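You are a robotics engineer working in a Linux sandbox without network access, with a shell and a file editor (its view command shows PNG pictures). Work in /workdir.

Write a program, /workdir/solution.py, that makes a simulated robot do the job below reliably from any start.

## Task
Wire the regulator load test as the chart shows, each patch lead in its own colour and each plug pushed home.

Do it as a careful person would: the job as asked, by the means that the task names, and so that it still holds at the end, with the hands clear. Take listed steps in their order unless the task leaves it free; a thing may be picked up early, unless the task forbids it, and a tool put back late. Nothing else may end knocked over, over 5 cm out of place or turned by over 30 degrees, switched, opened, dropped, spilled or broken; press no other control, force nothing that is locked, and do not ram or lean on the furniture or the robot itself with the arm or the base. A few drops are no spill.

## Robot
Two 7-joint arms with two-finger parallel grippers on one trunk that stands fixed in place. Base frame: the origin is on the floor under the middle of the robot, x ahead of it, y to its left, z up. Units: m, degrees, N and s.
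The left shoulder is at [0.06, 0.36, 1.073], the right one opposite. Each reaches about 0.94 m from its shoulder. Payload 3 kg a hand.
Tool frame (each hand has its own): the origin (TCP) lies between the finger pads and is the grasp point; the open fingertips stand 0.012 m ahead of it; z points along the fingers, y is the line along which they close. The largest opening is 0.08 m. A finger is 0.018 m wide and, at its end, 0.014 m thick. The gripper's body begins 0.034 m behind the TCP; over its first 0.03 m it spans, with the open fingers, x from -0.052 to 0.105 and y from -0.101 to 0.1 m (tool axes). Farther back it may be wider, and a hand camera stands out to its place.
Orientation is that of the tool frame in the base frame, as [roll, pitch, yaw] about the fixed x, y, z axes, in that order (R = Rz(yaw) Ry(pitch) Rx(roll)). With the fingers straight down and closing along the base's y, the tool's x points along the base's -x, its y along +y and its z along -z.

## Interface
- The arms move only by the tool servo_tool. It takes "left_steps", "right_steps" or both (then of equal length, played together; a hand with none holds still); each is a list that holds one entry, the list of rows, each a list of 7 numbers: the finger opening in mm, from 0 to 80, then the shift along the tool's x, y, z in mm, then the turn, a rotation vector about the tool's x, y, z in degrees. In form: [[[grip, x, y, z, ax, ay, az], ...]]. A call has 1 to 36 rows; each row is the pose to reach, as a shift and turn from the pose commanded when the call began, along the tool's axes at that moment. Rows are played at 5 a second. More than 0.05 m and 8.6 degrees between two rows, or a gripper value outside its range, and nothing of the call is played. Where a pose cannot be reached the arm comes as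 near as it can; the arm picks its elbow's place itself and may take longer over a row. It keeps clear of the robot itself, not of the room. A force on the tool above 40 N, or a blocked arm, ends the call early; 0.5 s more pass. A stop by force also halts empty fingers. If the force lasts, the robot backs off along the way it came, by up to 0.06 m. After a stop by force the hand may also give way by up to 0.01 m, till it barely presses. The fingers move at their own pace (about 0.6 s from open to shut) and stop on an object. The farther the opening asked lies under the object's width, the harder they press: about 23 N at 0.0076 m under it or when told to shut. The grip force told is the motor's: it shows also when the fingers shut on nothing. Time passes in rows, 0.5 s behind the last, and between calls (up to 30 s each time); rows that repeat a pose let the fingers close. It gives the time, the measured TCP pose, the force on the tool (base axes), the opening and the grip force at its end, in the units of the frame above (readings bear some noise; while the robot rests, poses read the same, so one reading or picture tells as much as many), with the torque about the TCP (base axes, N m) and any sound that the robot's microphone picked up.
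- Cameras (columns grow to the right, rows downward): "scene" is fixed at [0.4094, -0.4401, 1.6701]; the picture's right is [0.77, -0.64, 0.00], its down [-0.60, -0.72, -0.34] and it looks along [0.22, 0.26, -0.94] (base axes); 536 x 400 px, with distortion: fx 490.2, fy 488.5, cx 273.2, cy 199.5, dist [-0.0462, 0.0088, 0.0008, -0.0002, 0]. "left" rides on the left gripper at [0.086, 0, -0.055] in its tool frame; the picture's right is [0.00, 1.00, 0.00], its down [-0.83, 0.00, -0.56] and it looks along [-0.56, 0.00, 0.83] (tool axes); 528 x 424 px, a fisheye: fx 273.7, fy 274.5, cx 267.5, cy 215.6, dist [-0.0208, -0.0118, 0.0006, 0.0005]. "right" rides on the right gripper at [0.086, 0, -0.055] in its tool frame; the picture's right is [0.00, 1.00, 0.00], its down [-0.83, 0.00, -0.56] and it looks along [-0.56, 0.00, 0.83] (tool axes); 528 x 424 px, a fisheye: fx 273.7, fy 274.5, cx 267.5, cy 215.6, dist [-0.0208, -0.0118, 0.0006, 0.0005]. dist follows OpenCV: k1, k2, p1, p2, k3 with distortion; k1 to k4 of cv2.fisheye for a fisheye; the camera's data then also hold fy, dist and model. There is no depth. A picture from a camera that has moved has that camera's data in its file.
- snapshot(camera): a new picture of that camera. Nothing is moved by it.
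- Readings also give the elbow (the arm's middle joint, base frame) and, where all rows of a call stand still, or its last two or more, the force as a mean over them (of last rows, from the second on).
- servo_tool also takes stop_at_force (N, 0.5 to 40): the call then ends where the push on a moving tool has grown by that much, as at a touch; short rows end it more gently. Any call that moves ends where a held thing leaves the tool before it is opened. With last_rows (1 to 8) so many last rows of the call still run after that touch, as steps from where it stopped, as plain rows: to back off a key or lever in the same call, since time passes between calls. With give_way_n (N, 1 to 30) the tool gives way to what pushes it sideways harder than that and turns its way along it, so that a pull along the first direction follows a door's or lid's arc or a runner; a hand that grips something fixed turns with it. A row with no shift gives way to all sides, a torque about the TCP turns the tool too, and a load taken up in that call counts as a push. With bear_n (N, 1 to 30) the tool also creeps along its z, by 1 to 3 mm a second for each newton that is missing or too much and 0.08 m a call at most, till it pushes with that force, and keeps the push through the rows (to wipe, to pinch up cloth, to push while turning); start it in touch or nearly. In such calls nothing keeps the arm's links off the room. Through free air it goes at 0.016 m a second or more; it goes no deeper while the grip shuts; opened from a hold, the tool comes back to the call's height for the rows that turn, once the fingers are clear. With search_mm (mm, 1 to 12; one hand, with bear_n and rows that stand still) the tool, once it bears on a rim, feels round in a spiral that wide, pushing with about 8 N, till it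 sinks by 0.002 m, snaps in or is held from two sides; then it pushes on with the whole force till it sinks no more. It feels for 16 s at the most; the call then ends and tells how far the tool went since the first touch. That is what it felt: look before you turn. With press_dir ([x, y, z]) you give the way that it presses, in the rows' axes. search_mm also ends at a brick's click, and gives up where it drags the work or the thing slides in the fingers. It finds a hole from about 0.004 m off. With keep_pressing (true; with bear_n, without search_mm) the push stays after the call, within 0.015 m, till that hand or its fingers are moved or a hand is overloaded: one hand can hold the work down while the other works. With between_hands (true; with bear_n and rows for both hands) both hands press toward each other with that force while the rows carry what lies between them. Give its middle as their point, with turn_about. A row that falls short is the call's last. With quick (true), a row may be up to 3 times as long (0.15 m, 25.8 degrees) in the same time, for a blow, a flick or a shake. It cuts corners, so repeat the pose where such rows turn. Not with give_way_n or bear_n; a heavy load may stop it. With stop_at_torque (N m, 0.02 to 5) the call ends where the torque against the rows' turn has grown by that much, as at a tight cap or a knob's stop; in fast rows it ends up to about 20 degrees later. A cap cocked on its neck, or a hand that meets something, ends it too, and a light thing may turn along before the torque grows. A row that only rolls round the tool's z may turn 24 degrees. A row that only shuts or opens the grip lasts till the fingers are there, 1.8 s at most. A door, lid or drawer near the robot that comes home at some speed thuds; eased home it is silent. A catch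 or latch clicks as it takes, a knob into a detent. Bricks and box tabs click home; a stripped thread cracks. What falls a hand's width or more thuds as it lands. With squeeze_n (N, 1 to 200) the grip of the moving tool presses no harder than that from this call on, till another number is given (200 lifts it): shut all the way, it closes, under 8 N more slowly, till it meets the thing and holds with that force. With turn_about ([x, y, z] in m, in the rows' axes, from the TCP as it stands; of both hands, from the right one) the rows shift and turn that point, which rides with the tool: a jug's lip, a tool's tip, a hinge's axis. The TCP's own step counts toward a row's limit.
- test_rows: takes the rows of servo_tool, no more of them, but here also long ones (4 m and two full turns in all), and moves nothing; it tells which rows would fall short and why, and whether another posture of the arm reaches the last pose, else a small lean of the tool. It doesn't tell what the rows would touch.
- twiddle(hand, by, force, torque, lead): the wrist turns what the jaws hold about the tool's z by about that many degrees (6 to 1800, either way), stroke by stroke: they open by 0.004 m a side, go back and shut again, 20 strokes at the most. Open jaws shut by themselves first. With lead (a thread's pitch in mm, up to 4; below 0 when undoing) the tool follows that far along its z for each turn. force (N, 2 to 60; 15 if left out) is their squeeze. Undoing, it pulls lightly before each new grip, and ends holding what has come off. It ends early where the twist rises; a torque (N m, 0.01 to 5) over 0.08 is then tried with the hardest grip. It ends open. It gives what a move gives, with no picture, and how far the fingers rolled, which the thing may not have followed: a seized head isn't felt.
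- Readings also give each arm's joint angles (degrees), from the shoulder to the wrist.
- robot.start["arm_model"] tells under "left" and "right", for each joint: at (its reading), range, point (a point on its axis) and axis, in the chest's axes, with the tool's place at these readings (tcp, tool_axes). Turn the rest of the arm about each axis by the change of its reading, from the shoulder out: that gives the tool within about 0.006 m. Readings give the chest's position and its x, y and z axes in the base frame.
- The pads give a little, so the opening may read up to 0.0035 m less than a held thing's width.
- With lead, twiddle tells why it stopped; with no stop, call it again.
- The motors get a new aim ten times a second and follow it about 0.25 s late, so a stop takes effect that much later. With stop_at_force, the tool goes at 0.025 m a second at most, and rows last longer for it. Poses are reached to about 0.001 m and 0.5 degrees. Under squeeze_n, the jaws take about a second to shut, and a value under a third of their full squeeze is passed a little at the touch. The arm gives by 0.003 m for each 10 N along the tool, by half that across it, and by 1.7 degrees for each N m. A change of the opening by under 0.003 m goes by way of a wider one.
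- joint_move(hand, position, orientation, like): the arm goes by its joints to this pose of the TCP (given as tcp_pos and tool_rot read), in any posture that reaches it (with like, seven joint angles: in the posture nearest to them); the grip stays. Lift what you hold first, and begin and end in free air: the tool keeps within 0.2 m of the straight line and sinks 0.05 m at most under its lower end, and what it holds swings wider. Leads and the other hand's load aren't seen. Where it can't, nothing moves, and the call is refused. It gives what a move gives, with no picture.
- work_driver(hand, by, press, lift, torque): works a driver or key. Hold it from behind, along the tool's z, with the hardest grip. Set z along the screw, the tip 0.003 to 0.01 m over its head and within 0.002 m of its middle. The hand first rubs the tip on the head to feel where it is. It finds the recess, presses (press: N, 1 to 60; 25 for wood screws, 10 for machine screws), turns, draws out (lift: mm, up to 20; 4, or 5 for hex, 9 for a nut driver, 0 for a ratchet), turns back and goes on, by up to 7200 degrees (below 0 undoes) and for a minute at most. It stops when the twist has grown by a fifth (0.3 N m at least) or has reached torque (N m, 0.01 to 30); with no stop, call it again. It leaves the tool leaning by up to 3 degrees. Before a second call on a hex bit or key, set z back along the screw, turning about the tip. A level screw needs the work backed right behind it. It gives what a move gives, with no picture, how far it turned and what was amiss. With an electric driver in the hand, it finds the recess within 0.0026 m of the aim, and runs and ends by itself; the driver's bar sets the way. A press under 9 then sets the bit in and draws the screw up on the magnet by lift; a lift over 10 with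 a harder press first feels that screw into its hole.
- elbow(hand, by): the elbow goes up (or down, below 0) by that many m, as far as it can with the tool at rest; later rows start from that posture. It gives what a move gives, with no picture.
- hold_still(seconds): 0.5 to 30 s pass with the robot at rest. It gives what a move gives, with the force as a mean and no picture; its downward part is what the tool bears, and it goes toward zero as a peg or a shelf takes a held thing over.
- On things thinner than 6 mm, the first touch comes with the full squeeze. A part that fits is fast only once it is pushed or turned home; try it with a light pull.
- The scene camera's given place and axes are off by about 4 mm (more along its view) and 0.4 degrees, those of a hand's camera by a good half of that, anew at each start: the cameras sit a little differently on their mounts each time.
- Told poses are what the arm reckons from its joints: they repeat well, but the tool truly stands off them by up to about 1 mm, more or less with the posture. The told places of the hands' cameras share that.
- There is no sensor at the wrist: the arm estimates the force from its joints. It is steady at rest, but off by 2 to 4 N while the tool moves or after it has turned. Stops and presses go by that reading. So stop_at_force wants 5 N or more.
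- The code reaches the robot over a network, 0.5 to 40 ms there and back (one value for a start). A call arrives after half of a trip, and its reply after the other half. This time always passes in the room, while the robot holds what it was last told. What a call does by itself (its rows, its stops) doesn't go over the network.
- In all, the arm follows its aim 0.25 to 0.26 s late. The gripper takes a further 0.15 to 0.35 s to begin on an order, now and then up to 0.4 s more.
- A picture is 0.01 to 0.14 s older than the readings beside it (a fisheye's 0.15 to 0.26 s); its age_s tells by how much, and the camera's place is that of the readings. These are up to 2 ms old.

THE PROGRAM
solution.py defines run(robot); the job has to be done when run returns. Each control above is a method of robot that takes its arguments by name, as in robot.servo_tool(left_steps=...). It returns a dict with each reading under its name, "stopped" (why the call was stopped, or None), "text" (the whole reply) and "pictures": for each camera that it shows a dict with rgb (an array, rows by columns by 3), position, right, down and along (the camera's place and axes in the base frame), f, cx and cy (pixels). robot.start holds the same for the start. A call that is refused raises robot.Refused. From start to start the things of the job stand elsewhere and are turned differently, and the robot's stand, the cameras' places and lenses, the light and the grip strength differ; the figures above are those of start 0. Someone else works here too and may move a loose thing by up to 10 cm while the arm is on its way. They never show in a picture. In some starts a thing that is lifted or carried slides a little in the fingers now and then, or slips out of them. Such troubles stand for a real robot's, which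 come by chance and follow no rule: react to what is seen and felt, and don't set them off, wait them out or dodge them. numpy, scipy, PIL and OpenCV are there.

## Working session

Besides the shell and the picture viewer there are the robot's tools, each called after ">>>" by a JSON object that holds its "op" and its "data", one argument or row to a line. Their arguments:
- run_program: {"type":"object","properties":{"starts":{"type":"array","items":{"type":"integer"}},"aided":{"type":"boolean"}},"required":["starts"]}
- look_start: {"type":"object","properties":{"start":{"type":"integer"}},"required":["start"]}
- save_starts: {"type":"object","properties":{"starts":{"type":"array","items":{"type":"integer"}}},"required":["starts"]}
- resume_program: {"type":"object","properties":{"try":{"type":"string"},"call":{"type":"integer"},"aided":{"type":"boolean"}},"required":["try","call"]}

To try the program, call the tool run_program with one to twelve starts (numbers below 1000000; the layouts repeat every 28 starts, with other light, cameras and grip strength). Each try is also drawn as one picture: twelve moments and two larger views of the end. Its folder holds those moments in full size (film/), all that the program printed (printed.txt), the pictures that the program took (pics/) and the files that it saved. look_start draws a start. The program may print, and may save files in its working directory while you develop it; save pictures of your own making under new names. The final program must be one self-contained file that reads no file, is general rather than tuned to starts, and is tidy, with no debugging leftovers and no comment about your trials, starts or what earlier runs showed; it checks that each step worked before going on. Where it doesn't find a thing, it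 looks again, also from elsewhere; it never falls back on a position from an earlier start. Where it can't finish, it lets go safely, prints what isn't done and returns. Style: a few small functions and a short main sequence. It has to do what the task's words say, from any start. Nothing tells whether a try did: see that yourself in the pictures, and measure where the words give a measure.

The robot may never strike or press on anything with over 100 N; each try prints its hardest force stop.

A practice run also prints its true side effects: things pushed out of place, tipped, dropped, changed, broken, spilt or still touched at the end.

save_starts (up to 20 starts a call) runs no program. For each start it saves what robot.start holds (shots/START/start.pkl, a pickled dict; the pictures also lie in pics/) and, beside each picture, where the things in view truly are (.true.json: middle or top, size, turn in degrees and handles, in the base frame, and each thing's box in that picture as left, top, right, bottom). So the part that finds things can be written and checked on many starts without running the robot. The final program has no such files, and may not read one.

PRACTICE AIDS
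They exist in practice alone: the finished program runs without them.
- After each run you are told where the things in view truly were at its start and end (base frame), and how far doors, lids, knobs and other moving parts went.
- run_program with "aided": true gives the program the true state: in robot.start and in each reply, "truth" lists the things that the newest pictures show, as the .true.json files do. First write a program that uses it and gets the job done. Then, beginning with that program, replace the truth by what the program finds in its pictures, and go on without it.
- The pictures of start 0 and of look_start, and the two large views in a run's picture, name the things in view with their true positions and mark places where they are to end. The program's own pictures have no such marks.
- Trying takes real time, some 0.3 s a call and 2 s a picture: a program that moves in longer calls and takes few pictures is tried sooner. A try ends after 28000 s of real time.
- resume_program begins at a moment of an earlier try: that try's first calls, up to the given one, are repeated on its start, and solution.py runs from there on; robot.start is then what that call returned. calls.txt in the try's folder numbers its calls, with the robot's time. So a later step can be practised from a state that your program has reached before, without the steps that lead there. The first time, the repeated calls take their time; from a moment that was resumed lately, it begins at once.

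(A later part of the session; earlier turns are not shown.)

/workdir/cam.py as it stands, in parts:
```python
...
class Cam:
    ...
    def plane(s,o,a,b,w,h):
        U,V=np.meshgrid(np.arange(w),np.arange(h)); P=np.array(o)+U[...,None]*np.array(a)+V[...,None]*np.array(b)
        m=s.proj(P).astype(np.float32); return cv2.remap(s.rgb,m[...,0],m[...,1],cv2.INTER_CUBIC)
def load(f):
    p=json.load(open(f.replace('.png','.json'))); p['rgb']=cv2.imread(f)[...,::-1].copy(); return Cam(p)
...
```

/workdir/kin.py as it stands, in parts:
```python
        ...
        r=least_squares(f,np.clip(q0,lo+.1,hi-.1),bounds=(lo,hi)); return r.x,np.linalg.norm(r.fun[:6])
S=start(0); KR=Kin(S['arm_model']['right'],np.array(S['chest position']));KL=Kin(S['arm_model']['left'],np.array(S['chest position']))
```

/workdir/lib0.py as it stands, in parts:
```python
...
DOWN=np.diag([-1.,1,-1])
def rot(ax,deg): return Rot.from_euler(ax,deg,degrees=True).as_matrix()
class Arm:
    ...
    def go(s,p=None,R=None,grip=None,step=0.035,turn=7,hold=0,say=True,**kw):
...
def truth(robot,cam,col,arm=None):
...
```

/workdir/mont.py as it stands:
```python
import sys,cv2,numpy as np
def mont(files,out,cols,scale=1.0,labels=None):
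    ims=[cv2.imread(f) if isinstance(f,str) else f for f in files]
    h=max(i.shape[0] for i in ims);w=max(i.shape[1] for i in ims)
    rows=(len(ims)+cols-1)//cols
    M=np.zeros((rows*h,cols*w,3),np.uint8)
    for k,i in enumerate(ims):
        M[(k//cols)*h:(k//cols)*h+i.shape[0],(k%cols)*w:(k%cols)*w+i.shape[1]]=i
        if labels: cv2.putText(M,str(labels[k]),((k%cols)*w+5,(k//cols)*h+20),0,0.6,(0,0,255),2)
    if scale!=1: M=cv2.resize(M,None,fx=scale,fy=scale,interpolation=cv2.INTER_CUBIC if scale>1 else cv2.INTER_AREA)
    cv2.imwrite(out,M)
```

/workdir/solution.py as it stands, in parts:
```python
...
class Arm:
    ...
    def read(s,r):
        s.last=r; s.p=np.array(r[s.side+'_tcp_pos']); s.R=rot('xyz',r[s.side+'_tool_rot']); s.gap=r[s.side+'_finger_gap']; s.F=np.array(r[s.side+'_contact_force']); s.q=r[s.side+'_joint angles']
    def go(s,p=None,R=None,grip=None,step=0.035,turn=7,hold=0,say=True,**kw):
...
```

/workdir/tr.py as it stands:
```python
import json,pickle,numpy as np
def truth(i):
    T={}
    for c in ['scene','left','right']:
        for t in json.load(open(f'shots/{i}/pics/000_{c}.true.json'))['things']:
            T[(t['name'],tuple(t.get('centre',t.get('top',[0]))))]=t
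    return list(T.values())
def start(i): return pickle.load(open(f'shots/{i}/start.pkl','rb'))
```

>>> {"op": "resume_program", "data": {
  "try": "005_start0",
  "call": 20,
  "aided": true
}}

```text
start 0: the program ran to its end; ended at 104 s after 54 calls; force stops 0; side effects: lt green lead a is still touched; picture: runs/006_start0/film.png
truly, at the start (base frame, m): yellow patch lead middle [0.675, -0.072, 0.767]; yellow patch plug middle [0.636, -0.048, 0.756], turned -93.0 degrees; yellow patch plug middle [0.634, -0.092, 0.756], turned -92.0 degrees; green patch lead middle [0.593, -0.174, 0.753]; green patch plug middle [0.497, -0.157, 0.756], turned -86.0 degrees; green patch plug middle [0.5, -0.201, 0.756], turned -86.0 degrees; black patch lead middle [0.655, -0.264, 0.757]; black patch plug middle [0.571, -0.237, 0.756], turned -65.0 degrees; black patch plug middle [0.589, -0.277, 0.756], turned -65.0 degrees; red patch lead middle [0.584, -0.413, 0.753]; red patch plug middle [0.512, -0.347, 0.756], turned -119.0 degrees; red patch plug middle [0.491, -0.386, 0.756], turned -119.0 degrees; blue patch lead middle [0.668, -0.459, 0.759]; blue patch plug middle [0.595, -0.471, 0.756], turned -60.0 degrees; blue patch plug middle [0.617, -0.509, 0.756], turned -60.0 degrees; logic analyser middle [0.59, 0.13, 0.758], turned 7.0 degrees
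truly, at the end (base frame, m): yellow patch plug middle [0.636, -0.048, 0.756], turned -93.0 degrees; green patch lead middle [0.713, -0.412, 0.813]; green patch plug middle [0.716, -0.391, 0.825], turned -88.0 degrees; green patch plug middle [0.593, -0.38, 0.759], turned -19.0 degrees; black patch lead middle [0.652, -0.274, 0.757]; black patch plug middle [0.591, -0.293, 0.756], turned -22.0 degrees; black patch plug middle [0.596, -0.312, 0.756], turned -31.0 degrees; red patch lead middle [0.584, -0.413, 0.753]; red patch plug middle [0.512, -0.347, 0.756], turned -119.0 degrees; red patch plug middle [0.491, -0.386, 0.756], turned -119.0 degrees; blue patch lead middle [0.668, -0.459, 0.759]; blue patch plug middle [0.595, -0.471, 0.756], turned -60.0 degrees; blue patch plug middle [0.617, -0.509, 0.756], turned -60.0 degrees; wiring chart middle [0.921, -0.253, 0.883], turned -90.0 degrees; logic analyser middle [0.59, 0.13, 0.758], turned 7.0 degrees
 23.2 q [16.9, 44.0, -29.0, 121.4, -35.5, -31.2, 41.4] stopped in row 8 (right hand): the force on the tool changed by as much as was asked; the commanded pose now lies on the row's line, as far along as the tool got
right t 87.8 p [ 0.7059 -0.3907  0.8132] err [-2.7  1.6 -9.4] [-0.4 -0.6 -0.6] F [-0.5  0.  -1.1] gap 0.0112 23.1 q [18.9, 45.9, -30.0, 122.1, -31.2, -33.0, 39.5] stopped in row 2 (right hand): it sank and bears again, or is held from two sides; the commanded pose is now the measured one
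['the right tool went since the first touch: [-0.0027, 0.0018, -0.0095]'] None
    {'centre': [0.715, -0.391, 0.806], 'yaw': -90.0, 'tilt': 3, 'foot_top_z': [0.778, 0.833]} [-1.8 -0.1 11.5]
    {'centre': [0.593, -0.38, 0.759], 'yaw': -18.0, 'tilt': 75, 'foot_top_z': [0.746, 0.771]} [119.6  10.  -37.3]
right t 90.5 p [ 0.7065 -0.3902  0.8331] err [ 0.6  0.5 -0.1] [0. 0. 0.] F [0.1 0.3 0. ] gap 0.0112 23.0 q [18.4, 42.4, -29.7, 123.2, -33.0, -30.9, 39.6] None
    {'centre': [0.716, -0.39, 0.826], 'yaw': -90.0, 'tilt': 3, 'foot_top_z': [0.798, 0.853]} [-2.1  0.4 11.7]
    {'centre': [0.593, -0.38, 0.759], 'yaw': -20.0, 'tilt': 75, 'foot_top_z': [0.746, 0.771]} [133.6   9.7 -23.1]
right t 93.7 p [ 0.7015 -0.391   0.8225] err [0.1 0.4 6.5] [-0.  -0.1 -0.2] F [-0.2  0.2  1.2] gap 0.0112 23.4 q [16.9, 43.2, -28.6, 123.1, -34.1, -31.6, 39.8] stopped in row 8 (right hand): the force on the tool changed by as much as was asked; the commanded pose now lies on the row's line, as far along as the tool got
right t 100.8 p [ 0.7056 -0.3913  0.8128] err [ 4.1 -0.3 -9.7] [ 0.1 -0.7  0.5] F [-2.   0.2  0.7] gap 0.0112 22.6 q [16.4, 45.4, -27.9, 121.8, -32.6, -33.1, 38.7] stopped in row 2 (right hand): it sank and bears again, or is held from two sides; the commanded pose is now the measured one
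['the right tool went since the first touch: [0.0041, -0.0002, -0.0096]'] None
    {'centre': [0.715, -0.391, 0.806], 'yaw': -88.0, 'tilt': 3, 'foot_top_z': [0.778, 0.833]} [-2.3  0.2 11.4]
    {'centre': [0.593, -0.38, 0.759], 'yaw': -18.0, 'tilt': 75, 'foot_top_z': [0.746, 0.771]} [119.1  11.8 -37. ]
right t 103.6 p [ 0.7061 -0.3914  0.8325] err [ 0.5 -0.1 -0.3] [ 0.1  0.  -0. ] F [0.7 0.1 0.5] gap 0.0112 22.7 q [15.7, 42.0, -27.5, 122.9, -34.5, -31.1, 39.0] None
    {'centre': [0.716, -0.391, 0.825], 'yaw': -88.0, 'tilt': 3, 'foot_top_z': [0.798, 0.853]} [-2.2  0.3 12.2]
    {'centre': [0.593, -0.38, 0.759], 'yaw': -19.0, 'tilt': 75, 'foot_top_z': [0.746, 0.771]} [132.9  11.7 -22.9]
```

```bash
cd /workdir; head -16 runs/006*/printed.txt | cut -c1-600
```

```text
{'stopped': None, 'text': 'right hand would fall short: row 2 (row 2: the arm would meet the other arm; short by 0.416 m and 0.0 degrees; another posture of the arm reaches the last pose)', 'right hand would fall short': 'row 2 (row 2: the arm would meet the other arm; short by 0.416 m and 0.0 degrees; another posture of the arm reaches the last pose)', 'pictures': {}}
{'stopped': None, 'text': 'every row is in reach', 'every row is in reach': '', 'pictures': {}}
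(0, 0) [-0.5 -1.3  0.5] [-0.2 -0.5 -8.4] [-2.  -2.4  1.7] [0.2 2.8 0. ] True
(1, 0) [ 0.6 -0.6  0.5] [ 0.1 -0.4 -4.9] [-0.6  1.3 -0.3] [-0.5  0.   0.8] True
(-1, 0) [-0.6 -0.2  0.4] [-0.1 -0.3 -8.4] [-0.9  1.5  0.7] [-0.2 -1.3  3.9] False
(0, 1) [1.1 0.9 0.4] [ 0.4  0.5 -4.5] [ 1.6 -0.7 -0.4] [-0.7  0.3  0.5] True
(0, -1) [ 0.4 -0.7  0.3] [-0.2 -0.5 -5. ] [-0.3 -0.1  0.4] [0.  0.3 0.5] True
(1.7, 0) [1.9 0.4 0.4] [ 1.7  0.4 -3.6] [0.6 0.4 0.2] [-0.1 -0.2  1. ] True
(-1.7, 0) [-1.1 -0.4 -0.1] [-0.5 -0.1 -8.1] [1.2 0.1 0. ] [1.2 1.5 3.5] False
(0, 1.7) [ 0.3  1.6 -0.4] [ 0.   0.9 -4.4] [-1.8  0.2 -0.2] [-0.1 -0.4  0.4] True
(0, -1.7) [ 0.2 -0.9  0. ] [ 0.2 -0.5 -4.5] [ 0.3 -0.8  0. ] [-0.4 -0.1 -0.4] True
(2.5, 0) [ 2.6 -0.6 -0.1] [ 2.7 -0.9 -3.2] [-0.2  1.2 -0.6] [-0.9  0.7  0.7] True
(-2.5, 0) [-2.6 -0.1  0.1] [-1.3 -0.1 -4.4] [-0.1  0.8 -0.8] [ 1.  -0.2  0.9] True
(0, 2.5) [-1.3  2.4 -0.5] [-1.1  2.4 -3. ] [ 0.7 -1.5  1.1] [-0.6  0.7  0.1] True
(0, -2.5) [-0.1 -1.7  0. ] [-0.2 -1.1 -4.1] [-1.7  0.9 -0.6] [0.9 0.2 0.2] True
    {'centre': [0.715, -0.394, 0.823], 'yaw': -89.0, 'tilt': 1, 'foot_top_z': [0.796, 0.851]} [-1.9 -0.2 12.8]
```

```bash
cd /workdir; cat > meas2.py <<'E'
from cam import *; from tr import *; from mont import *
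def maps(rgb):
    f=np.log(rgb.astype(np.float32)+8); r,g,b=f[...,0],f[...,1],f[...,2]
    return np.clip((np.stack([r-np.maximum(g,b),np.minimum(r,g)-b,g-np.maximum(r,b),b-np.maximum(r,g)],-1)-0.15)/0.25,0,1)
k=0.003
def templ(yaw):
    X,Y=np.meshgrid(np.arange(-40,41)*k,np.arange(-85,86)*k,indexing='ij'); c,s=np.cos(np.radians(yaw)),np.sin(np.radians(yaw))
    d=c*X+s*Y; t=(s*X-c*Y+0.21)*1000; T=np.zeros(X.shape+(4,),np.float32)
    for ch,(a,b) in zip([1,2,3],[(-25,65),(180,340),(75,165)]): T[...,ch]=(t>a)&(t<b)&(d>-0.02)&(d<0.07)
    for a in [0,100,200,320,380]: T[np.hypot(t-a,d*1000)<8]=[10,0,0,0]
    return T-T.mean((0,1))
for i in range(28):
    s=start(i); M=0
    for n,p in s['pictures'].items():
        c=Cam(p); M=M+maps(c.plane([0.5,-0.7,0.788],[0,k,0],[k,0,0],330,170))
    best=max((lambda r:(r[1],r[3],yaw))(cv2.minMaxLoc(cv2.matchTemplate(M,templ(yaw),cv2.TM_CCORR))) for yaw in range(-14,15))
    x=0.5+(best[1][1]+40)*k;y=-0.7+(best[1][0]+85)*k; a=np.radians(best[2])
    la=[t['centre'][:2] for t in truth(i) if t['name']=='logic analyser']; fp=[t['centre'][:2] for t in truth(i) if t['name']=='fuse pack']
    print(i,'mid %.3f %.3f yaw %d'%(x,y,best[2]),'A %.3f %.3f'%(x-0.21*np.sin(a),y+0.21*np.cos(a)),'L- %.3f %.3f'%(x+0.21*np.sin(a),y-0.21*np.cos(a)),la,fp)
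s=start(0); ims=[]
for z in [0.75,0.0]:
    im=Cam(s['pictures']['right']).plane([1.2,0.2,z],[0,-0.002,0],[-0.002,0,0],600,500)[...,::-1].copy()
    for g in range(0,600,50): cv2.line(im,(g,0),(g,600),(0,160,0),1); cv2.putText(im,'%.1f'%(0.2-g*0.002),(g,12),0,0.4,(0,255,255))
    for g in range(0,500,50): cv2.line(im,(0,g),(700,g),(0,160,0),1); cv2.putText(im,'%.1f'%(1.2-g*0.002),(0,g),0,0.4,(0,255,255))
    ims.append(im)
c=load('runs/004_start0/pics/045_left.png')
k=0.0003;im=c.plane([0.55+0.09,-0.2,0.92+0.12],[-k,0,0],[0,0,-k],600,500)[...,::-1].copy()
for g in range(0,600,33): cv2.line(im,(int(g*1.0101),0),(int(g*1.0101),600),(0,160,0),1); cv2.line(im,(0,int(g*1.0101)),(600,int(g*1.0101)),(0,160,0),1)
cv2.circle(im,(300,400),3,(0,0,255),-1); ims.append(im)
mont(ims,'v/a.png',3)
E
python3 meas2.py
```

```text
0 mid 0.710 -0.280 yaw 0 A 0.710 -0.070 L- 0.710 -0.490 [[0.59, 0.13]] []
1 mid 0.659 -0.178 yaw 0 A 0.659 0.032 L- 0.659 -0.388 [[0.54, 0.23]] []
2 mid 0.662 -0.280 yaw 0 A 0.662 -0.070 L- 0.662 -0.490 [[0.54, 0.13]] []
3 mid 0.758 -0.175 yaw 0 A 0.758 0.035 L- 0.758 -0.385 [[0.64, 0.23]] []
4 mid 0.761 -0.178 yaw 0 A 0.761 0.032 L- 0.761 -0.388 [[0.64, 0.23]] []
5 mid 0.659 -0.235 yaw 0 A 0.659 -0.025 L- 0.659 -0.445 [] [[0.66, 0.175]]
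6 mid 0.665 -0.229 yaw 0 A 0.665 -0.019 L- 0.665 -0.439 [[0.54, 0.18]] []
7 mid 0.713 -0.232 yaw 0 A 0.713 -0.022 L- 0.713 -0.442 [[0.59, 0.18]] []
8 mid 0.761 -0.184 yaw 0 A 0.761 0.026 L- 0.761 -0.394 [[0.64, 0.23]] []
9 mid 0.764 -0.178 yaw 0 A 0.764 0.032 L- 0.764 -0.388 [[0.64, 0.23]] []
10 mid 0.764 -0.181 yaw 0 A 0.764 0.029 L- 0.764 -0.391 [[0.64, 0.23]] []
11 mid 0.659 -0.280 yaw 0 A 0.659 -0.070 L- 0.659 -0.490 [[0.54, 0.13]] []
12 mid 0.713 -0.277 yaw 0 A 0.713 -0.067 L- 0.713 -0.487 [[0.59, 0.13]] []
13 mid 0.758 -0.181 yaw 0 A 0.758 0.029 L- 0.758 -0.391 [[0.64, 0.23]] []
14 mid 0.710 -0.181 yaw 0 A 0.710 0.029 L- 0.710 -0.391 [[0.59, 0.23]] []
15 mid 0.761 -0.181 yaw 0 A 0.761 0.029 L- 0.761 -0.391 [[0.64, 0.23]] []
16 mid 0.764 -0.181 yaw 0 A 0.764 0.029 L- 0.764 -0.391 [[0.64, 0.23]] []
17 mid 0.764 -0.178 yaw 0 A 0.764 0.032 L- 0.764 -0.388 [[0.64, 0.23]] []
18 mid 0.764 -0.184 yaw 0 A 0.764 0.026 L- 0.764 -0.394 [[0.64, 0.23]] []
19 mid 0.764 -0.181 yaw -1 A 0.768 0.029 L- 0.760 -0.391 [[0.64, 0.23]] []
20 mid 0.764 -0.181 yaw 0 A 0.764 0.029 L- 0.764 -0.391 [[0.64, 0.23]] []
21 mid 0.713 -0.178 yaw 0 A 0.713 0.032 L- 0.713 -0.388 [[0.59, 0.23]] []
22 mid 0.764 -0.181 yaw 0 A 0.764 0.029 L- 0.764 -0.391 [[0.64, 0.23]] []
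23 mid 0.713 -0.181 yaw 0 A 0.713 0.029 L- 0.713 -0.391 [[0.59, 0.23]] []
24 mid 0.665 -0.184 yaw 0 A 0.665 0.026 L- 0.665 -0.394 [[0.54, 0.23]] []
25 mid 0.710 -0.232 yaw 0 A 0.710 -0.022 L- 0.710 -0.442 [[0.59, 0.18]] []
26 mid 0.710 -0.280 yaw 0 A 0.710 -0.070 L- 0.710 -0.490 [[0.59, 0.13]] []
27 mid 0.761 -0.184 yaw 0 A 0.761 0.026 L- 0.761 -0.394 [[0.64, 0.23]] []
```

View /workdir/v/a.png

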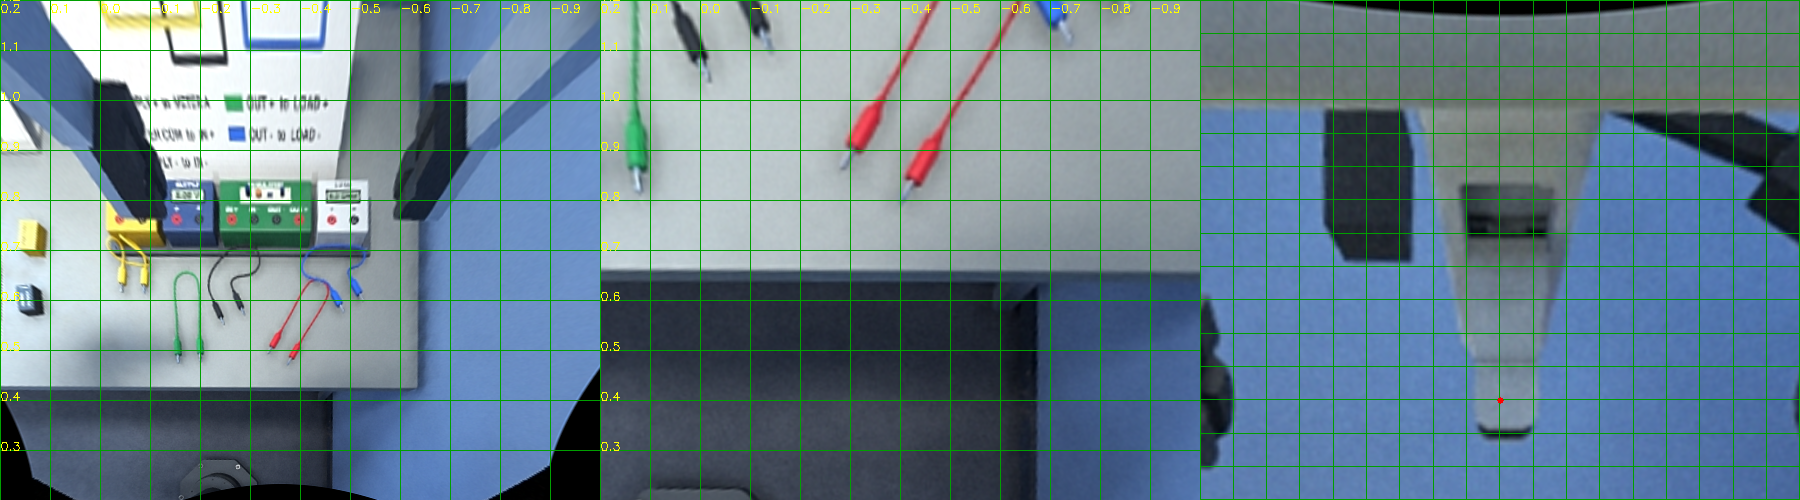

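```bash
cd /workdir; cat lib0.py > solution.py; cat >> solution.py <<'E'
def run(robot):
    L,R=Arm(robot,'left'),Arm(robot,'right')
    I=rot('y',-42)@DOWN; R.cp=np.array([0.7055,-0.3916,0.8264]); R.cR=I; R.grip=0
    H=np.array([0.7052,-0.3914,0.826]); S=np.array([0.715,-0.3914,0.791])
    R.go(H+[0,0,0.01]); r=robot.elbow(hand='right',by=0.1); print(r['time_s'],r['right_joint angles'],r['right_tcp_pos'],r['stopped'])
    for ax,d in [('y',5),('y',9),('x',5),('y',14)]:
        Q=rot(ax,d); p=S+Q@(H-S); J=Q@I
        R.go(p+[0,0,0.01],J,say=False); t=max(truth(robot,'right','green',R),key=lambda t:t['centre'][2])
        p[0]+=0.715-(t['centre'][0]-0.027*np.sin(np.radians(t['tilt']))*(ax=='y'))
        R.go(p,J,hold=2,say=False)
        r=R.go(p-[0,0,0.022],stop_at_force=10,step=0.002); print([l for l in r['text'].split('\n') if 'heard' in l or 'went' in l])
        r=R.go(bear_n=20,search_mm=5,press_dir=list(J.T@[0,0,-1]),hold=1); print([l for l in r['text'].split('\n') if 'heard' in l or 'went' in l],r.get('heard'))
        truth(robot,'right','green',R)
        r=R.go(R.p+[0,0,0.03],stop_at_force=30,step=0.002); print([l for l in r['text'].split('\n') if 'heard' in l or 'went' in l])
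        truth(robot,'right','green',R)
E
```

```text
(no output)
```

>>> {"op": "resume_program", "data": {
  "try": "005_start0",
  "call": 20,
  "aided": true
}}

```text
start 0: the program ran to its end; ended at 98 s after 34 calls; force stops 0; side effects: lt green lead a is still touched; lt green lead is still touched; picture: runs/007_start0/film.png
truly, at the start (base frame, m): yellow patch lead middle [0.675, -0.072, 0.767]; yellow patch plug middle [0.636, -0.048, 0.756], turned -93.0 degrees; yellow patch plug middle [0.634, -0.092, 0.756], turned -92.0 degrees; green patch lead middle [0.593, -0.174, 0.753]; green patch plug middle [0.497, -0.157, 0.756], turned -86.0 degrees; green patch plug middle [0.5, -0.201, 0.756], turned -86.0 degrees; black patch lead middle [0.655, -0.264, 0.757]; black patch plug middle [0.571, -0.237, 0.756], turned -65.0 degrees; black patch plug middle [0.589, -0.277, 0.756], turned -65.0 degrees; red patch lead middle [0.584, -0.413, 0.753]; red patch plug middle [0.512, -0.347, 0.756], turned -119.0 degrees; red patch plug middle [0.491, -0.386, 0.756], turned -119.0 degrees; blue patch lead middle [0.668, -0.459, 0.759]; blue patch plug middle [0.595, -0.471, 0.756], turned -60.0 degrees; blue patch plug middle [0.617, -0.509, 0.756], turned -60.0 degrees; logic analyser middle [0.59, 0.13, 0.758], turned 7.0 degrees
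truly, at the end (base frame, m): yellow patch plug middle [0.636, -0.048, 0.756], turned -93.0 degrees; green patch lead middle [0.71, -0.416, 0.812]; green patch plug middle [0.731, -0.392, 0.833], turned -91.0 degrees; green patch plug middle [0.602, -0.376, 0.759], turned -98.0 degrees; black patch lead middle [0.652, -0.274, 0.757]; black patch plug middle [0.591, -0.293, 0.756], turned -22.0 degrees; black patch plug middle [0.596, -0.312, 0.756], turned -31.0 degrees; red patch lead middle [0.584, -0.413, 0.753]; red patch plug middle [0.512, -0.347, 0.756], turned -119.0 degrees; red patch plug middle [0.491, -0.386, 0.756], turned -119.0 degrees; blue patch lead middle [0.668, -0.459, 0.759]; blue patch plug middle [0.595, -0.471, 0.756], turned -60.0 degrees; blue patch plug middle [0.617, -0.509, 0.756], turned -60.0 degrees; wiring chart middle [0.921, -0.253, 0.883], turned -90.0 degrees; logic analyser middle [0.59, 0.13, 0.758], turned 7.0 degrees
09  0.8056] err [ -2.3  -5.8 -15.4] [-1.5 -3.5  3. ] F [-0.2  2.4  4.2] gap 0.0115 23.2 q [-13.1, 43.9, 4.2, 124.1, -18.4, -33.9, 6.3] stopped in row 2 (right hand): it sank and bears again, or is held from two sides; the commanded pose is now the measured one
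['the right tool went since the first touch: [-0.0027, -0.0056, -0.0153]'] None
    {'centre': [0.718, -0.4, 0.806], 'yaw': -85.0, 'tilt': 52, 'foot_top_z': [0.785, 0.828]} [-11.3  -0.   11.1]
    {'centre': [0.594, -0.379, 0.759], 'yaw': 13.0, 'tilt': 74, 'foot_top_z': [0.745, 0.773]} [108.7  25.6 -43.4]
right t 82.7 p [ 0.7024 -0.4008  0.834 ] err [ 0.2  0.1 -1.6] [0.1 0.1 0. ] F [ 0.2 -1.8 -1.3] gap 0.0115 22.7 q [-25.2, 40.7, 19.4, 127.3, -6.6, -30.1, -10.2] None
[]
    {'centre': [0.718, -0.4, 0.835], 'yaw': -85.0, 'tilt': 52, 'foot_top_z': [0.814, 0.856]} [-11.6  -0.1  10.5]
    {'centre': [0.594, -0.378, 0.759], 'yaw': 0.0, 'tilt': 74, 'foot_top_z': [0.745, 0.772]} [129.4  24.7 -23.6]
    {'centre': [0.728, -0.392, 0.832], 'yaw': -87.0, 'tilt': 34, 'foot_top_z': [0.806, 0.858]} [-10.9  -0.2  10.1]
    {'centre': [0.594, -0.378, 0.759], 'yaw': -20.0, 'tilt': 75, 'foot_top_z': [0.746, 0.771]} [141.7  13.8  11.7]
right t 89.2 p [ 0.7168 -0.3915  0.8145] err [ 0.7 -0.1  9.2] [ 0.1 -0.7  0.1] F [ 0.4  1.4 -0.2] gap 0.0115 23.0 q [-5.6, 37.0, 3.7, 120.1, 6.1, -5.8, -9.5] stopped in row 11 (right hand): the force on the tool changed by as much as was asked; the commanded pose now lies on the row's line, as far along as the tool got
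[]
right t 94.2 p [ 0.7131 -0.3911  0.8029] err [ -3.7   0.4 -11.6] [ 0.  -1.6 -0.1] F [1.5 1.1 1.8] gap 0.0112 23.3 q [-6.5, 38.7, 4.6, 120.8, 5.7, -9.7, -9.6] stopped in row 2 (right hand): it sank and bears again, or is held from two sides; the commanded pose is now the measured one
['the right tool went since the first touch: [-0.0037, 0.0004, -0.0113]'] None
    {'centre': [0.731, -0.391, 0.804], 'yaw': -91.0, 'tilt': 56, 'foot_top_z': [0.784, 0.824]} [-16.    0.1   8.1]
    {'centre': [0.603, -0.373, 0.759], 'yaw': -106.0, 'tilt': 74, 'foot_top_z': [0.745, 0.773]} [117.2  18.1 -17.6]
right t 97.9 p [ 0.7131 -0.392   0.8318] err [ 0.  -0.9 -1.1] [0. 0. 0.] F [-0.9 -1.  -0.5] gap 0.0112 23.2 q [-6.4, 34.5, 4.4, 122.3, 5.9, -7.1, -9.4] None
[]
    {'centre': [0.731, -0.392, 0.833], 'yaw': -91.0, 'tilt': 56, 'foot_top_z': [0.813, 0.853]} [-16.1  -0.    8. ]
    {'centre': [0.602, -0.376, 0.759], 'yaw': -98.0, 'tilt': 75, 'foot_top_z': [0.744, 0.774]} [132.7  16.    6.8]
```

```bash
cd /workdir; grep -v "0.759\]" runs/007*/printed.txt | cut -c1-200 | sed "s/'centre': //; s/'foot_top_z'.*}//"; python3 -c "
from mont import *
import glob
fs=['runs/005_start0/pics/%s_right.png'%n for n in ['013','021']]+sorted(glob.glob('runs/007*/pics/*right.png'))[-3:]
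mont([cv2.imread(f)[::-1,::-1][10:200,200:320].copy() for f in fs],'v/a.png',5,3)"
```

```text
right t 24.3 p [ 0.7046 -0.3926  0.8358] err [-0.6 -1.2 -0.2] [ 0.   0.3 -0.1] F [-1.9 -1.6  1.5] gap 0.0112 23.2 q [20.1, 43.0, -33.8, 121.6, -41.9, -31.3, 48.7] None
25.5 [5.8, 37.9, -14.7, 125.4, -24.0, -26.7, 23.4] [0.7045, -0.3926, 0.8357] None
    {[0.717, -0.392, 0.828], 'yaw': -89.0, 'tilt': 4,  [-2.4  0.6 12.2]
right t 29.3 p [ 0.7077 -0.3914  0.8221] err [-0.5  0.  17.4] [ 0.2 -0.3 -0.1] F [-0.6 -0.9  0.9] gap 0.0112 23.1 q [1.8, 38.2, -10.7, 122.9, -27.6, -20.3, 25.1] stopped in row 7 (right hand): the for
[]
right t 32.9 p [ 0.7049 -0.3913  0.807 ] err [ -2.8   0.1 -15.1] [-0.1 -3.5 -0.1] F [-0.7 -0.9  0.6] gap 0.0112 23.1 q [6.2, 42.1, -14.6, 123.4, -22.7, -27.9, 23.3] stopped in row 2 (right hand): it s
['the right tool went since the first touch: [-0.0027, 0.0006, -0.0147]', 'heard: snap'] snap
    {[0.715, -0.391, 0.799], 'yaw': -89.0, 'tilt': 1,  [-2.4  0.3 12.7]
right t 36.6 p [ 0.7055 -0.3916  0.8365] err [ 0.6 -0.3 -0.5] [0. 0. 0.] F [ 0.2 -0.9  0.8] gap 0.0112 22.8 q [5.1, 37.3, -13.8, 125.2, -24.4, -25.1, 23.5] None
['heard: pop']
    {[0.715, -0.392, 0.829], 'yaw': -89.0, 'tilt': 2,  [-2.3 -0.4 11.9]
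    {[0.72, -0.392, 0.828], 'yaw': -89.0, 'tilt': 10,  [-2.2 -0.1 12. ]
right t 41.0 p [ 0.7113 -0.3911  0.8181] err [ 0.8  0.3 13. ] [-0.1 -0.4  0.3] F [-0.4 -0.1  1. ] gap 0.0112 22.4 q [-3.5, 37.6, -5.2, 120.9, -30.9, -13.5, 25.3] stopped in row 9 (right hand): the for
[]
right t 53.8 p [ 0.7042 -0.3914  0.8066] err [ -7.1  -0.3 -11.5] [ 0.2 -1.6  0. ] F [ 0.  -0.9  0.8] gap 0.0112 23.0 q [-0.2, 39.4, -8.6, 122.2, -28.2, -18.5, 24.2] stopped in row 2 (right hand): it s
['the right tool went since the first touch: [-0.0073, 0.0, -0.0117]', 'heard: snap'] snap
    {[0.714, -0.391, 0.799], 'yaw': -87.0, 'tilt': 1,  [-3.7  0.3 11.8]
right t 57.5 p [ 0.7044 -0.3911  0.8364] err [ 0.2  0.3 -0.2] [0. 0. 0.] F [-0.1  0.4 -0.4] gap 0.0112 23.1 q [-2.5, 34.8, -6.2, 123.8, -29.8, -15.4, 24.4] None
['heard: pop']
    {[0.714, -0.391, 0.829], 'yaw': -87.0, 'tilt': 1,  [-3.6  0.  11.6]
    {[0.716, -0.394, 0.83], 'yaw': -87.0, 'tilt': 9,  [-4.1  0.5 11.6]
right t 61.6 p [ 0.7045 -0.3951  0.821 ] err [ 0.3 -0.6 17.1] [ 0.1 -0.6  0.2] F [ 0.  -0.2  0. ] gap 0.0112 22.8 q [-3.8, 40.4, -6.5, 123.7, -27.4, -29.2, 24.0] stopped in row 7 (right hand): the for
[]
right t 78.9 p [ 0.7022 -0.4009  0.8056] err [ -2.3  -5.8 -15.4] [-1.5 -3.5  3. ] F [-0.2  2.4  4.2] gap 0.0115 23.2 q [-13.1, 43.9, 4.2, 124.1, -18.4, -33.9, 6.3] stopped in row 2 (right hand): it sa
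['the right tool went since the first touch: [-0.0027, -0.0056, -0.0153]'] None
    {[0.718, -0.4, 0.806], 'yaw': -85.0, 'tilt': 52,  [-11.3  -0.   11.1]
right t 82.7 p [ 0.7024 -0.4008  0.834 ] err [ 0.2  0.1 -1.6] [0.1 0.1 0. ] F [ 0.2 -1.8 -1.3] gap 0.0115 22.7 q [-25.2, 40.7, 19.4, 127.3, -6.6, -30.1, -10.2] None
[]
    {[0.718, -0.4, 0.835], 'yaw': -85.0, 'tilt': 52,  [-11.6  -0.1  10.5]
    {[0.728, -0.392, 0.832], 'yaw': -87.0, 'tilt': 34,  [-10.9  -0.2  10.1]
right t 89.2 p [ 0.7168 -0.3915  0.8145] err [ 0.7 -0.1  9.2] [ 0.1 -0.7  0.1] F [ 0.4  1.4 -0.2] gap 0.0115 23.0 q [-5.6, 37.0, 3.7, 120.1, 6.1, -5.8, -9.5] stopped in row 11 (right hand): the force 
[]
right t 94.2 p [ 0.7131 -0.3911  0.8029] err [ -3.7   0.4 -11.6] [ 0.  -1.6 -0.1] F [1.5 1.1 1.8] gap 0.0112 23.3 q [-6.5, 38.7, 4.6, 120.8, 5.7, -9.7, -9.6] stopped in row 2 (right hand): it sank and
['the right tool went since the first touch: [-0.0037, 0.0004, -0.0113]'] None
    {[0.731, -0.391, 0.804], 'yaw': -91.0, 'tilt': 56,  [-16.    0.1   8.1]
right t 97.9 p [ 0.7131 -0.392   0.8318] err [ 0.  -0.9 -1.1] [0. 0. 0.] F [-0.9 -1.  -0.5] gap 0.0112 23.2 q [-6.4, 34.5, 4.4, 122.3, 5.9, -7.1, -9.4] None
[]
    {[0.731, -0.392, 0.833], 'yaw': -91.0, 'tilt': 56,  [-16.1  -0.    8. ]
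```

View /workdir/v/a.png

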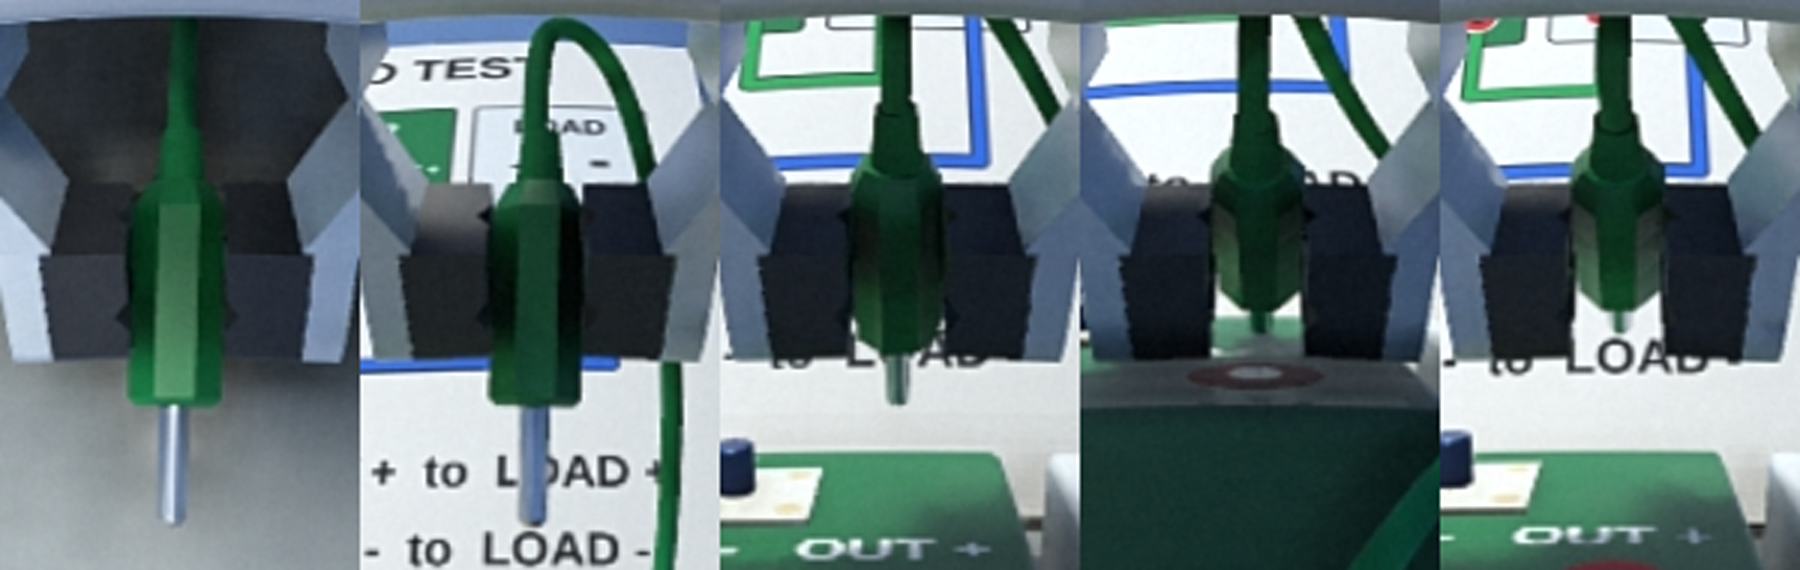

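```bash
cd /workdir; cat > main.py <<'E'
"""Wires the regulator load test with the right hand and its camera.

Each plug is found in two pictures and taken with the hand leaning over its lead, so that a quarter
turn stands it upright over its socket. A plug that can't be taken so is first laid where it can.
"""
from collections import Counter, namedtuple
from itertools import product

import cv2
import numpy as np
from scipy.optimize import least_squares
from scipy.spatial.transform import Rotation

# The chart: each lead's left and right socket, in the order of wiring.
CHART = {"black": ("SUPPLY -", "IN -"), "green": ("OUT +", "LOAD +"), "blue": ("OUT -", "LOAD -"),
         "red": ("METER A", "SUPPLY +"), "yellow": ("METER COM", "IN +")}
# Each socket's place to the left of the row's middle.
SOCKETS = {"METER A": 0.21, "METER COM": 0.17, "SUPPLY +": 0.11, "SUPPLY -": 0.07, "IN +": 0.01,
           "IN -": -0.03, "OUT -": -0.07, "OUT +": -0.11, "LOAD +": -0.17, "LOAD -": -0.21}
RED_SOCKETS = ("METER A", "SUPPLY +", "IN +", "OUT +", "LOAD +")
TABLE, PANEL = 0.75, 0.788                           # heights of the table and of the sockets
FRONT_EDGE, RIGHT_EDGE, WALL = -0.29, -0.35, -0.40   # from the row's middle
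PIN, RADIUS, LENGTH = 0.016, 0.006, 0.054            # of a plug
LEAN = 40                                            # between fingers and pin, for plugging in
SHOULDER = np.array([0.06, -0.36, 1.073])
UP = np.array([0.0, 0.0, 1.0])
CELL = 0.002                                         # of the maps of the bench

Plug = namedtuple("Plug", "tip axis")                # the axis points from the lead to the pin's tip
Grasp = namedtuple("Grasp", "cost pos rot gap")
rng = np.random.default_rng(0)


# ---------------------------------------------------------------- geometry

def unit(v):
    return v / np.maximum(np.linalg.norm(v, axis=-1, keepdims=True), 1e-9)


def turn(axes, degrees):
    return Rotation.from_euler(axes, degrees, degrees=True).as_matrix()


def attitude(yaw, tilt):
    """Tool axes; with no yaw, a tilt above zero points the fingers back toward the robot."""
    return turn("yz", [180 + tilt, yaw])


def direction(yaw, pitch):
    """A plug's axis; with no yaw, the pin points toward the robot, and down by the pitch."""
    yaw, pitch = np.broadcast_arrays(np.radians(yaw), np.radians(pitch))
    return -np.stack([np.cos(yaw) * np.cos(pitch), np.sin(yaw) * np.cos(pitch), np.sin(pitch)], -1)


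def yaw_pitch(axis):
    return np.degrees([np.arctan2(-axis[1], -axis[0]), np.arctan2(-axis[2], np.hypot(*axis[:2]))])


def wrap(degrees):
    return (degrees + 180) % 360 - 180


def middle(plug):
    return plug.tip - 0.029 * plug.axis


def lean(held):
    """The angle from the fingers to the pin of a plug that is given in the tool frame."""
    return np.degrees(np.arctan2(held.axis[..., 0], held.axis[..., 2]))


def lattice(xs, ys, zs):
    return np.stack(np.meshgrid(xs, ys, zs, indexing="ij"), -1)


def finger_drop(rot):
    """How far the fingertips' lowest edge is under the TCP."""
    return 0.009 * abs(rot[2, 0]) - 0.012 * rot[2, 2]


def hand_points(gap):
    """Points on the fingers, palm, wrist, camera and rear box, in the tool frame."""
    across = np.arange(-102, 103, 12)
    parts = [lattice([-20, 0, 20], across, -36), lattice([-26, 26], across, [-52, -68]),
             lattice([-33, 33], across, [-84, -100]),
             lattice([-46, 46], [-30, -10, 10, 30], [-102, -118, -134]),
             lattice([-50, 0, 50], [-50, 0, 50], [-160, -210, -270]),
             lattice([-50, -39, -28], [-14, -7, 0, 7, 14], [-46, -52, -60, -74, -88]),
             lattice([80, 97], [-13, 0, 13], -48), lattice(112, [-13, 0, 13], -68)]
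    for side in (-1, 1):
        parts.append(lattice(np.linspace(-9, 9, 7), side * (gap / 2 + np.linspace(0, 14, 6)), [12, 8, 3]))
        parts.append(lattice([-10, 10], side * (gap / 2 + 26), -22))
    return np.concatenate([part.reshape(-1, 3) for part in parts]) / 1000


def in_reach(pos, rot):
    """Whether the wrist of these poses is within the arm's length of the shoulder."""
    shoulder = (SHOULDER - pos) @ rot + [0, 0, 0.207]
    return np.hypot(np.hypot(shoulder[..., 0], shoulder[..., 1]) - 0.088, shoulder[..., 2]) < 0.70


# ---------------------------------------------------------------- pictures

class View:
    """A picture with its camera, the latter corrected by the shift and turn in `mount`."""

    def __init__(self, picture, mount=np.zeros(6)):
        self.picture = picture
        self.remount(mount)
        self.light = np.log(cv2.GaussianBlur(picture["rgb"].astype(np.float32), (0, 0), 0.6) + 8)
        r, g, b = cv2.split(self.light)
        hues = {"red": (r - np.maximum(g, b) - 0.15) / 0.6, "yellow": (np.minimum(r, g) - b - 0.2) / 0.7,
                "green": (g - np.maximum(r, b) - 0.05) / 0.3, "blue": (b - np.maximum(r, g) - 0.3) / 0.45}
        self.colour = {name: np.clip(hue, 0, 1.2) for name, hue in hues.items()}
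        value = self.light.max(2)
        dark = (np.float32(np.percentile(value, 75)) - value) / 0.7
        self.colour["black"] = np.maximum(dark - 1.5 * sum(self.colour.values()), 0)

    def remount(self, mount):
        axes = np.column_stack([self.picture[name] for name in ("right", "down", "along")])
        self.pos = self.picture["position"] + axes @ mount[:3]
        self.rot = axes @ Rotation.from_rotvec(mount[3:]).as_matrix()

    def project(self, points):
        """Columns and rows of points of the base frame."""
        lens, k = self.picture, [float(c) for c in self.picture["dist"]]
        x, y, z = np.moveaxis(((points - self.pos) @ self.rot).astype(np.float32), -1, 0)
        off = np.hypot(x, y) + 1e-9
        r = np.arctan2(off, z)
        if lens["model"] != "fisheye":
            r = np.tan(np.minimum(r, 1.0))
        scale = r * (1 + r * r * (k[0] + r * r * k[1])) / off
        if lens["model"] == "fisheye":
            scale += (r * r * r) ** 2 * r * (k[2] + r * r * k[3]) / off
        return lens["cx"] + lens["f"] * scale * x, lens["cy"] + lens["fy"] * scale * y

    def sample(self, layer, points):
        """A layer's values at a 2-D array of points; NaN where they are out of the picture."""
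        u, v = self.project(points)
        values = cv2.remap(layer, u.astype(np.float32), v.astype(np.float32), cv2.INTER_LINEAR)
        hidden = (u < 0) | (v < 0) | (u > layer.shape[1] - 1) | (v > layer.shape[0] - 1)
        if self.picture["model"] == "fisheye":
            hidden |= np.hypot(u - self.picture["cx"], v - self.picture["cy"]) > 0.99 * self.picture["f"]
        values[hidden] = np.nan
        return values


def disc(metres):
    size = int(metres / CELL) | 1
    return cv2.getStructuringElement(cv2.MORPH_ELLIPSE, (size, size))


def patches(view, colour, plane):
    """How much things narrower than 3 cm stand out in this colour on a plane; NaN where unseen."""
    flat = view.sample(view.colour[colour], plane)
    return flat - cv2.morphologyEx(np.nan_to_num(flat, nan=9), cv2.MORPH_OPEN, disc(0.03))


# Half a plug's outline, in mm: back from the tip, sideways, toward its rim, and the outward normal
# (sideways, forward).
BODY = np.array([[s, 6.2, 0, 1, 0] for s in (18, 21, 25, 30, 35, 40)]
                + [[16, 3.2, 4.5, 0, 1], [16, 4.4, 3.4, 0, 1], [44, 4.7, 0, 0.8, -0.6],
                   [48, 2.9, 0, 1, 0], [52, 2.5, 0, 1, 0], [57, 1.9, 0, 1, 0]])
METAL = np.array([[s, 2, 0, 1, 0] for s in (2, 5, 8, 11)] + [[0, 0.6, 1, 0, 1]])


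def outline(view, plugs, shape):
    """Points of the outlines that the plugs have in a view, and their normals."""
    back, side, rim, out, ahead = np.vstack([shape, shape * [1, -1, 1, -1, 1]]).T[..., None]
    tip, axis = plugs.tip[:, None], plugs.axis[:, None]
    sight = unit(tip - PIN * axis - view.pos)
    across = unit(np.cross(axis, sight))
    depth = np.cross(across, axis) * -np.sign(np.sum(axis * sight, -1, keepdims=True))
    return (tip + (side * across + rim * depth - back * axis) / 1000,
            out * across + ahead * np.cross(sight, across))


def likeness(view, colour, plugs):
    """From 0 to 1: how well the plugs fill a patch of their colour that ends at a bare pin."""
    points, normals = outline(view, plugs, BODY)
    spine = plugs.tip[:, None] - np.array([[3], [8], [23], [29], [35], [41]]) / 1000 * plugs.axis[:, None]
    inner, outer, spine = (view.sample(view.colour[colour], p)
                           for p in (points - 0.002 * normals, points + 0.0025 * normals, spine))
    bare = spine[:, 2:].min(1) - spine[:, :2].mean(1)
    return 0.75 * np.clip(inner - outer, -0.3, 1).mean(1) + 0.25 * np.clip(bare, 0, 1)


def sharpness(view, colour, plugs):
    """How closely the plugs' outlines follow edges of the picture."""
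    pixel = np.linalg.norm(plugs.tip[0] - view.pos) / view.picture["f"]
    points, normals = outline(view, plugs, np.vstack([BODY, METAL]))
    layers = np.dstack([view.light, view.colour[colour]])
    step = view.sample(layers, points - pixel * normals) - view.sample(layers, points + pixel * normals)
    edge = np.linalg.norm(step[..., :3], axis=-1)
    coloured = np.tile(np.arange(len(BODY) + len(METAL)) < len(BODY), 2)
    edge = np.where(coloured, 0.5 * edge + np.maximum(step[..., 3], 0), edge)
    return (edge / (edge + 0.6)).mean(1)


def over_views(measure, views, colour, plugs):
    """The mean of a measure over the views that show each plug."""
    values = np.array([measure(view, colour, plugs) for view in views])
    return np.nansum(values, 0) / (np.isfinite(values).sum(0) + 0.05)


def climb(score, best, spread, rounds=9, count=300):
    """The parameters that score best, by a narrowing random search."""
    centre, cov = best, np.diag(np.square(spread))
    for _ in range(rounds):
        trials = np.vstack([best, rng.multivariate_normal(centre, cov, count, method="cholesky")])
        elite = trials[np.argsort(-score(trials))[:count // 10]]
        best, centre, cov = elite[0], elite.mean(0), 0.15 * cov + np.cov(elite.T)
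    return best


def lying(params):
    """Plugs from rows of the body's middle, yaw and pitch."""
    axis = direction(params[..., 3], params[..., 4])
    return Plug(params[..., :3] + 0.029 * axis, axis)


def lowest(plugs):
    """The heights of the plugs' lowest points."""
    back, radius = np.array([[0, 0.017, 0.042, LENGTH], [0.002, RADIUS, RADIUS, 0.0025]])
    rise = plugs.axis[..., 2:]
    return (plugs.tip[..., 2:] - back * rise - radius * np.sqrt(1 - np.minimum(rise ** 2, 1))).min(-1)


def plausible(views, colour, params):
    """The likeness of plugs, a little less for those that don't rest on the table."""
    plugs = lying(params)
    height = lowest(plugs) - TABLE
    return (over_views(likeness, views, colour, plugs) - 40 * np.maximum(-height - 0.001, 0)
            - 0.05 * np.tanh(np.abs(height) / 0.01) - 0.0005 * np.abs(params[:, 4]))


def fit_plug(views, colour, guess, spread):
    """The plug near a guess that fits the views best, and its likeness in each view."""
    def exact(params):
        return over_views(sharpness, views, colour, lying(params)) + 0.5 * plausible(views, colour, params)

    best = np.r_[middle(guess), yaw_pitch(guess.axis)]
    best = climb(lambda params: plausible(views, colour, params), best, [spread] * 3 + [10, 8], 5)
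    best = climb(exact, best, [0.001] * 3 + [3, 5])
    return lying(best), np.array([likeness(view, colour, lying(best[None]))[0] for view in views])


def blobs(view, colour, plane):
    """Points of a plane behind which the view shows something of a plug's colour and width."""
    mask = (patches(view, colour, plane) > 0.5).astype(np.uint8)
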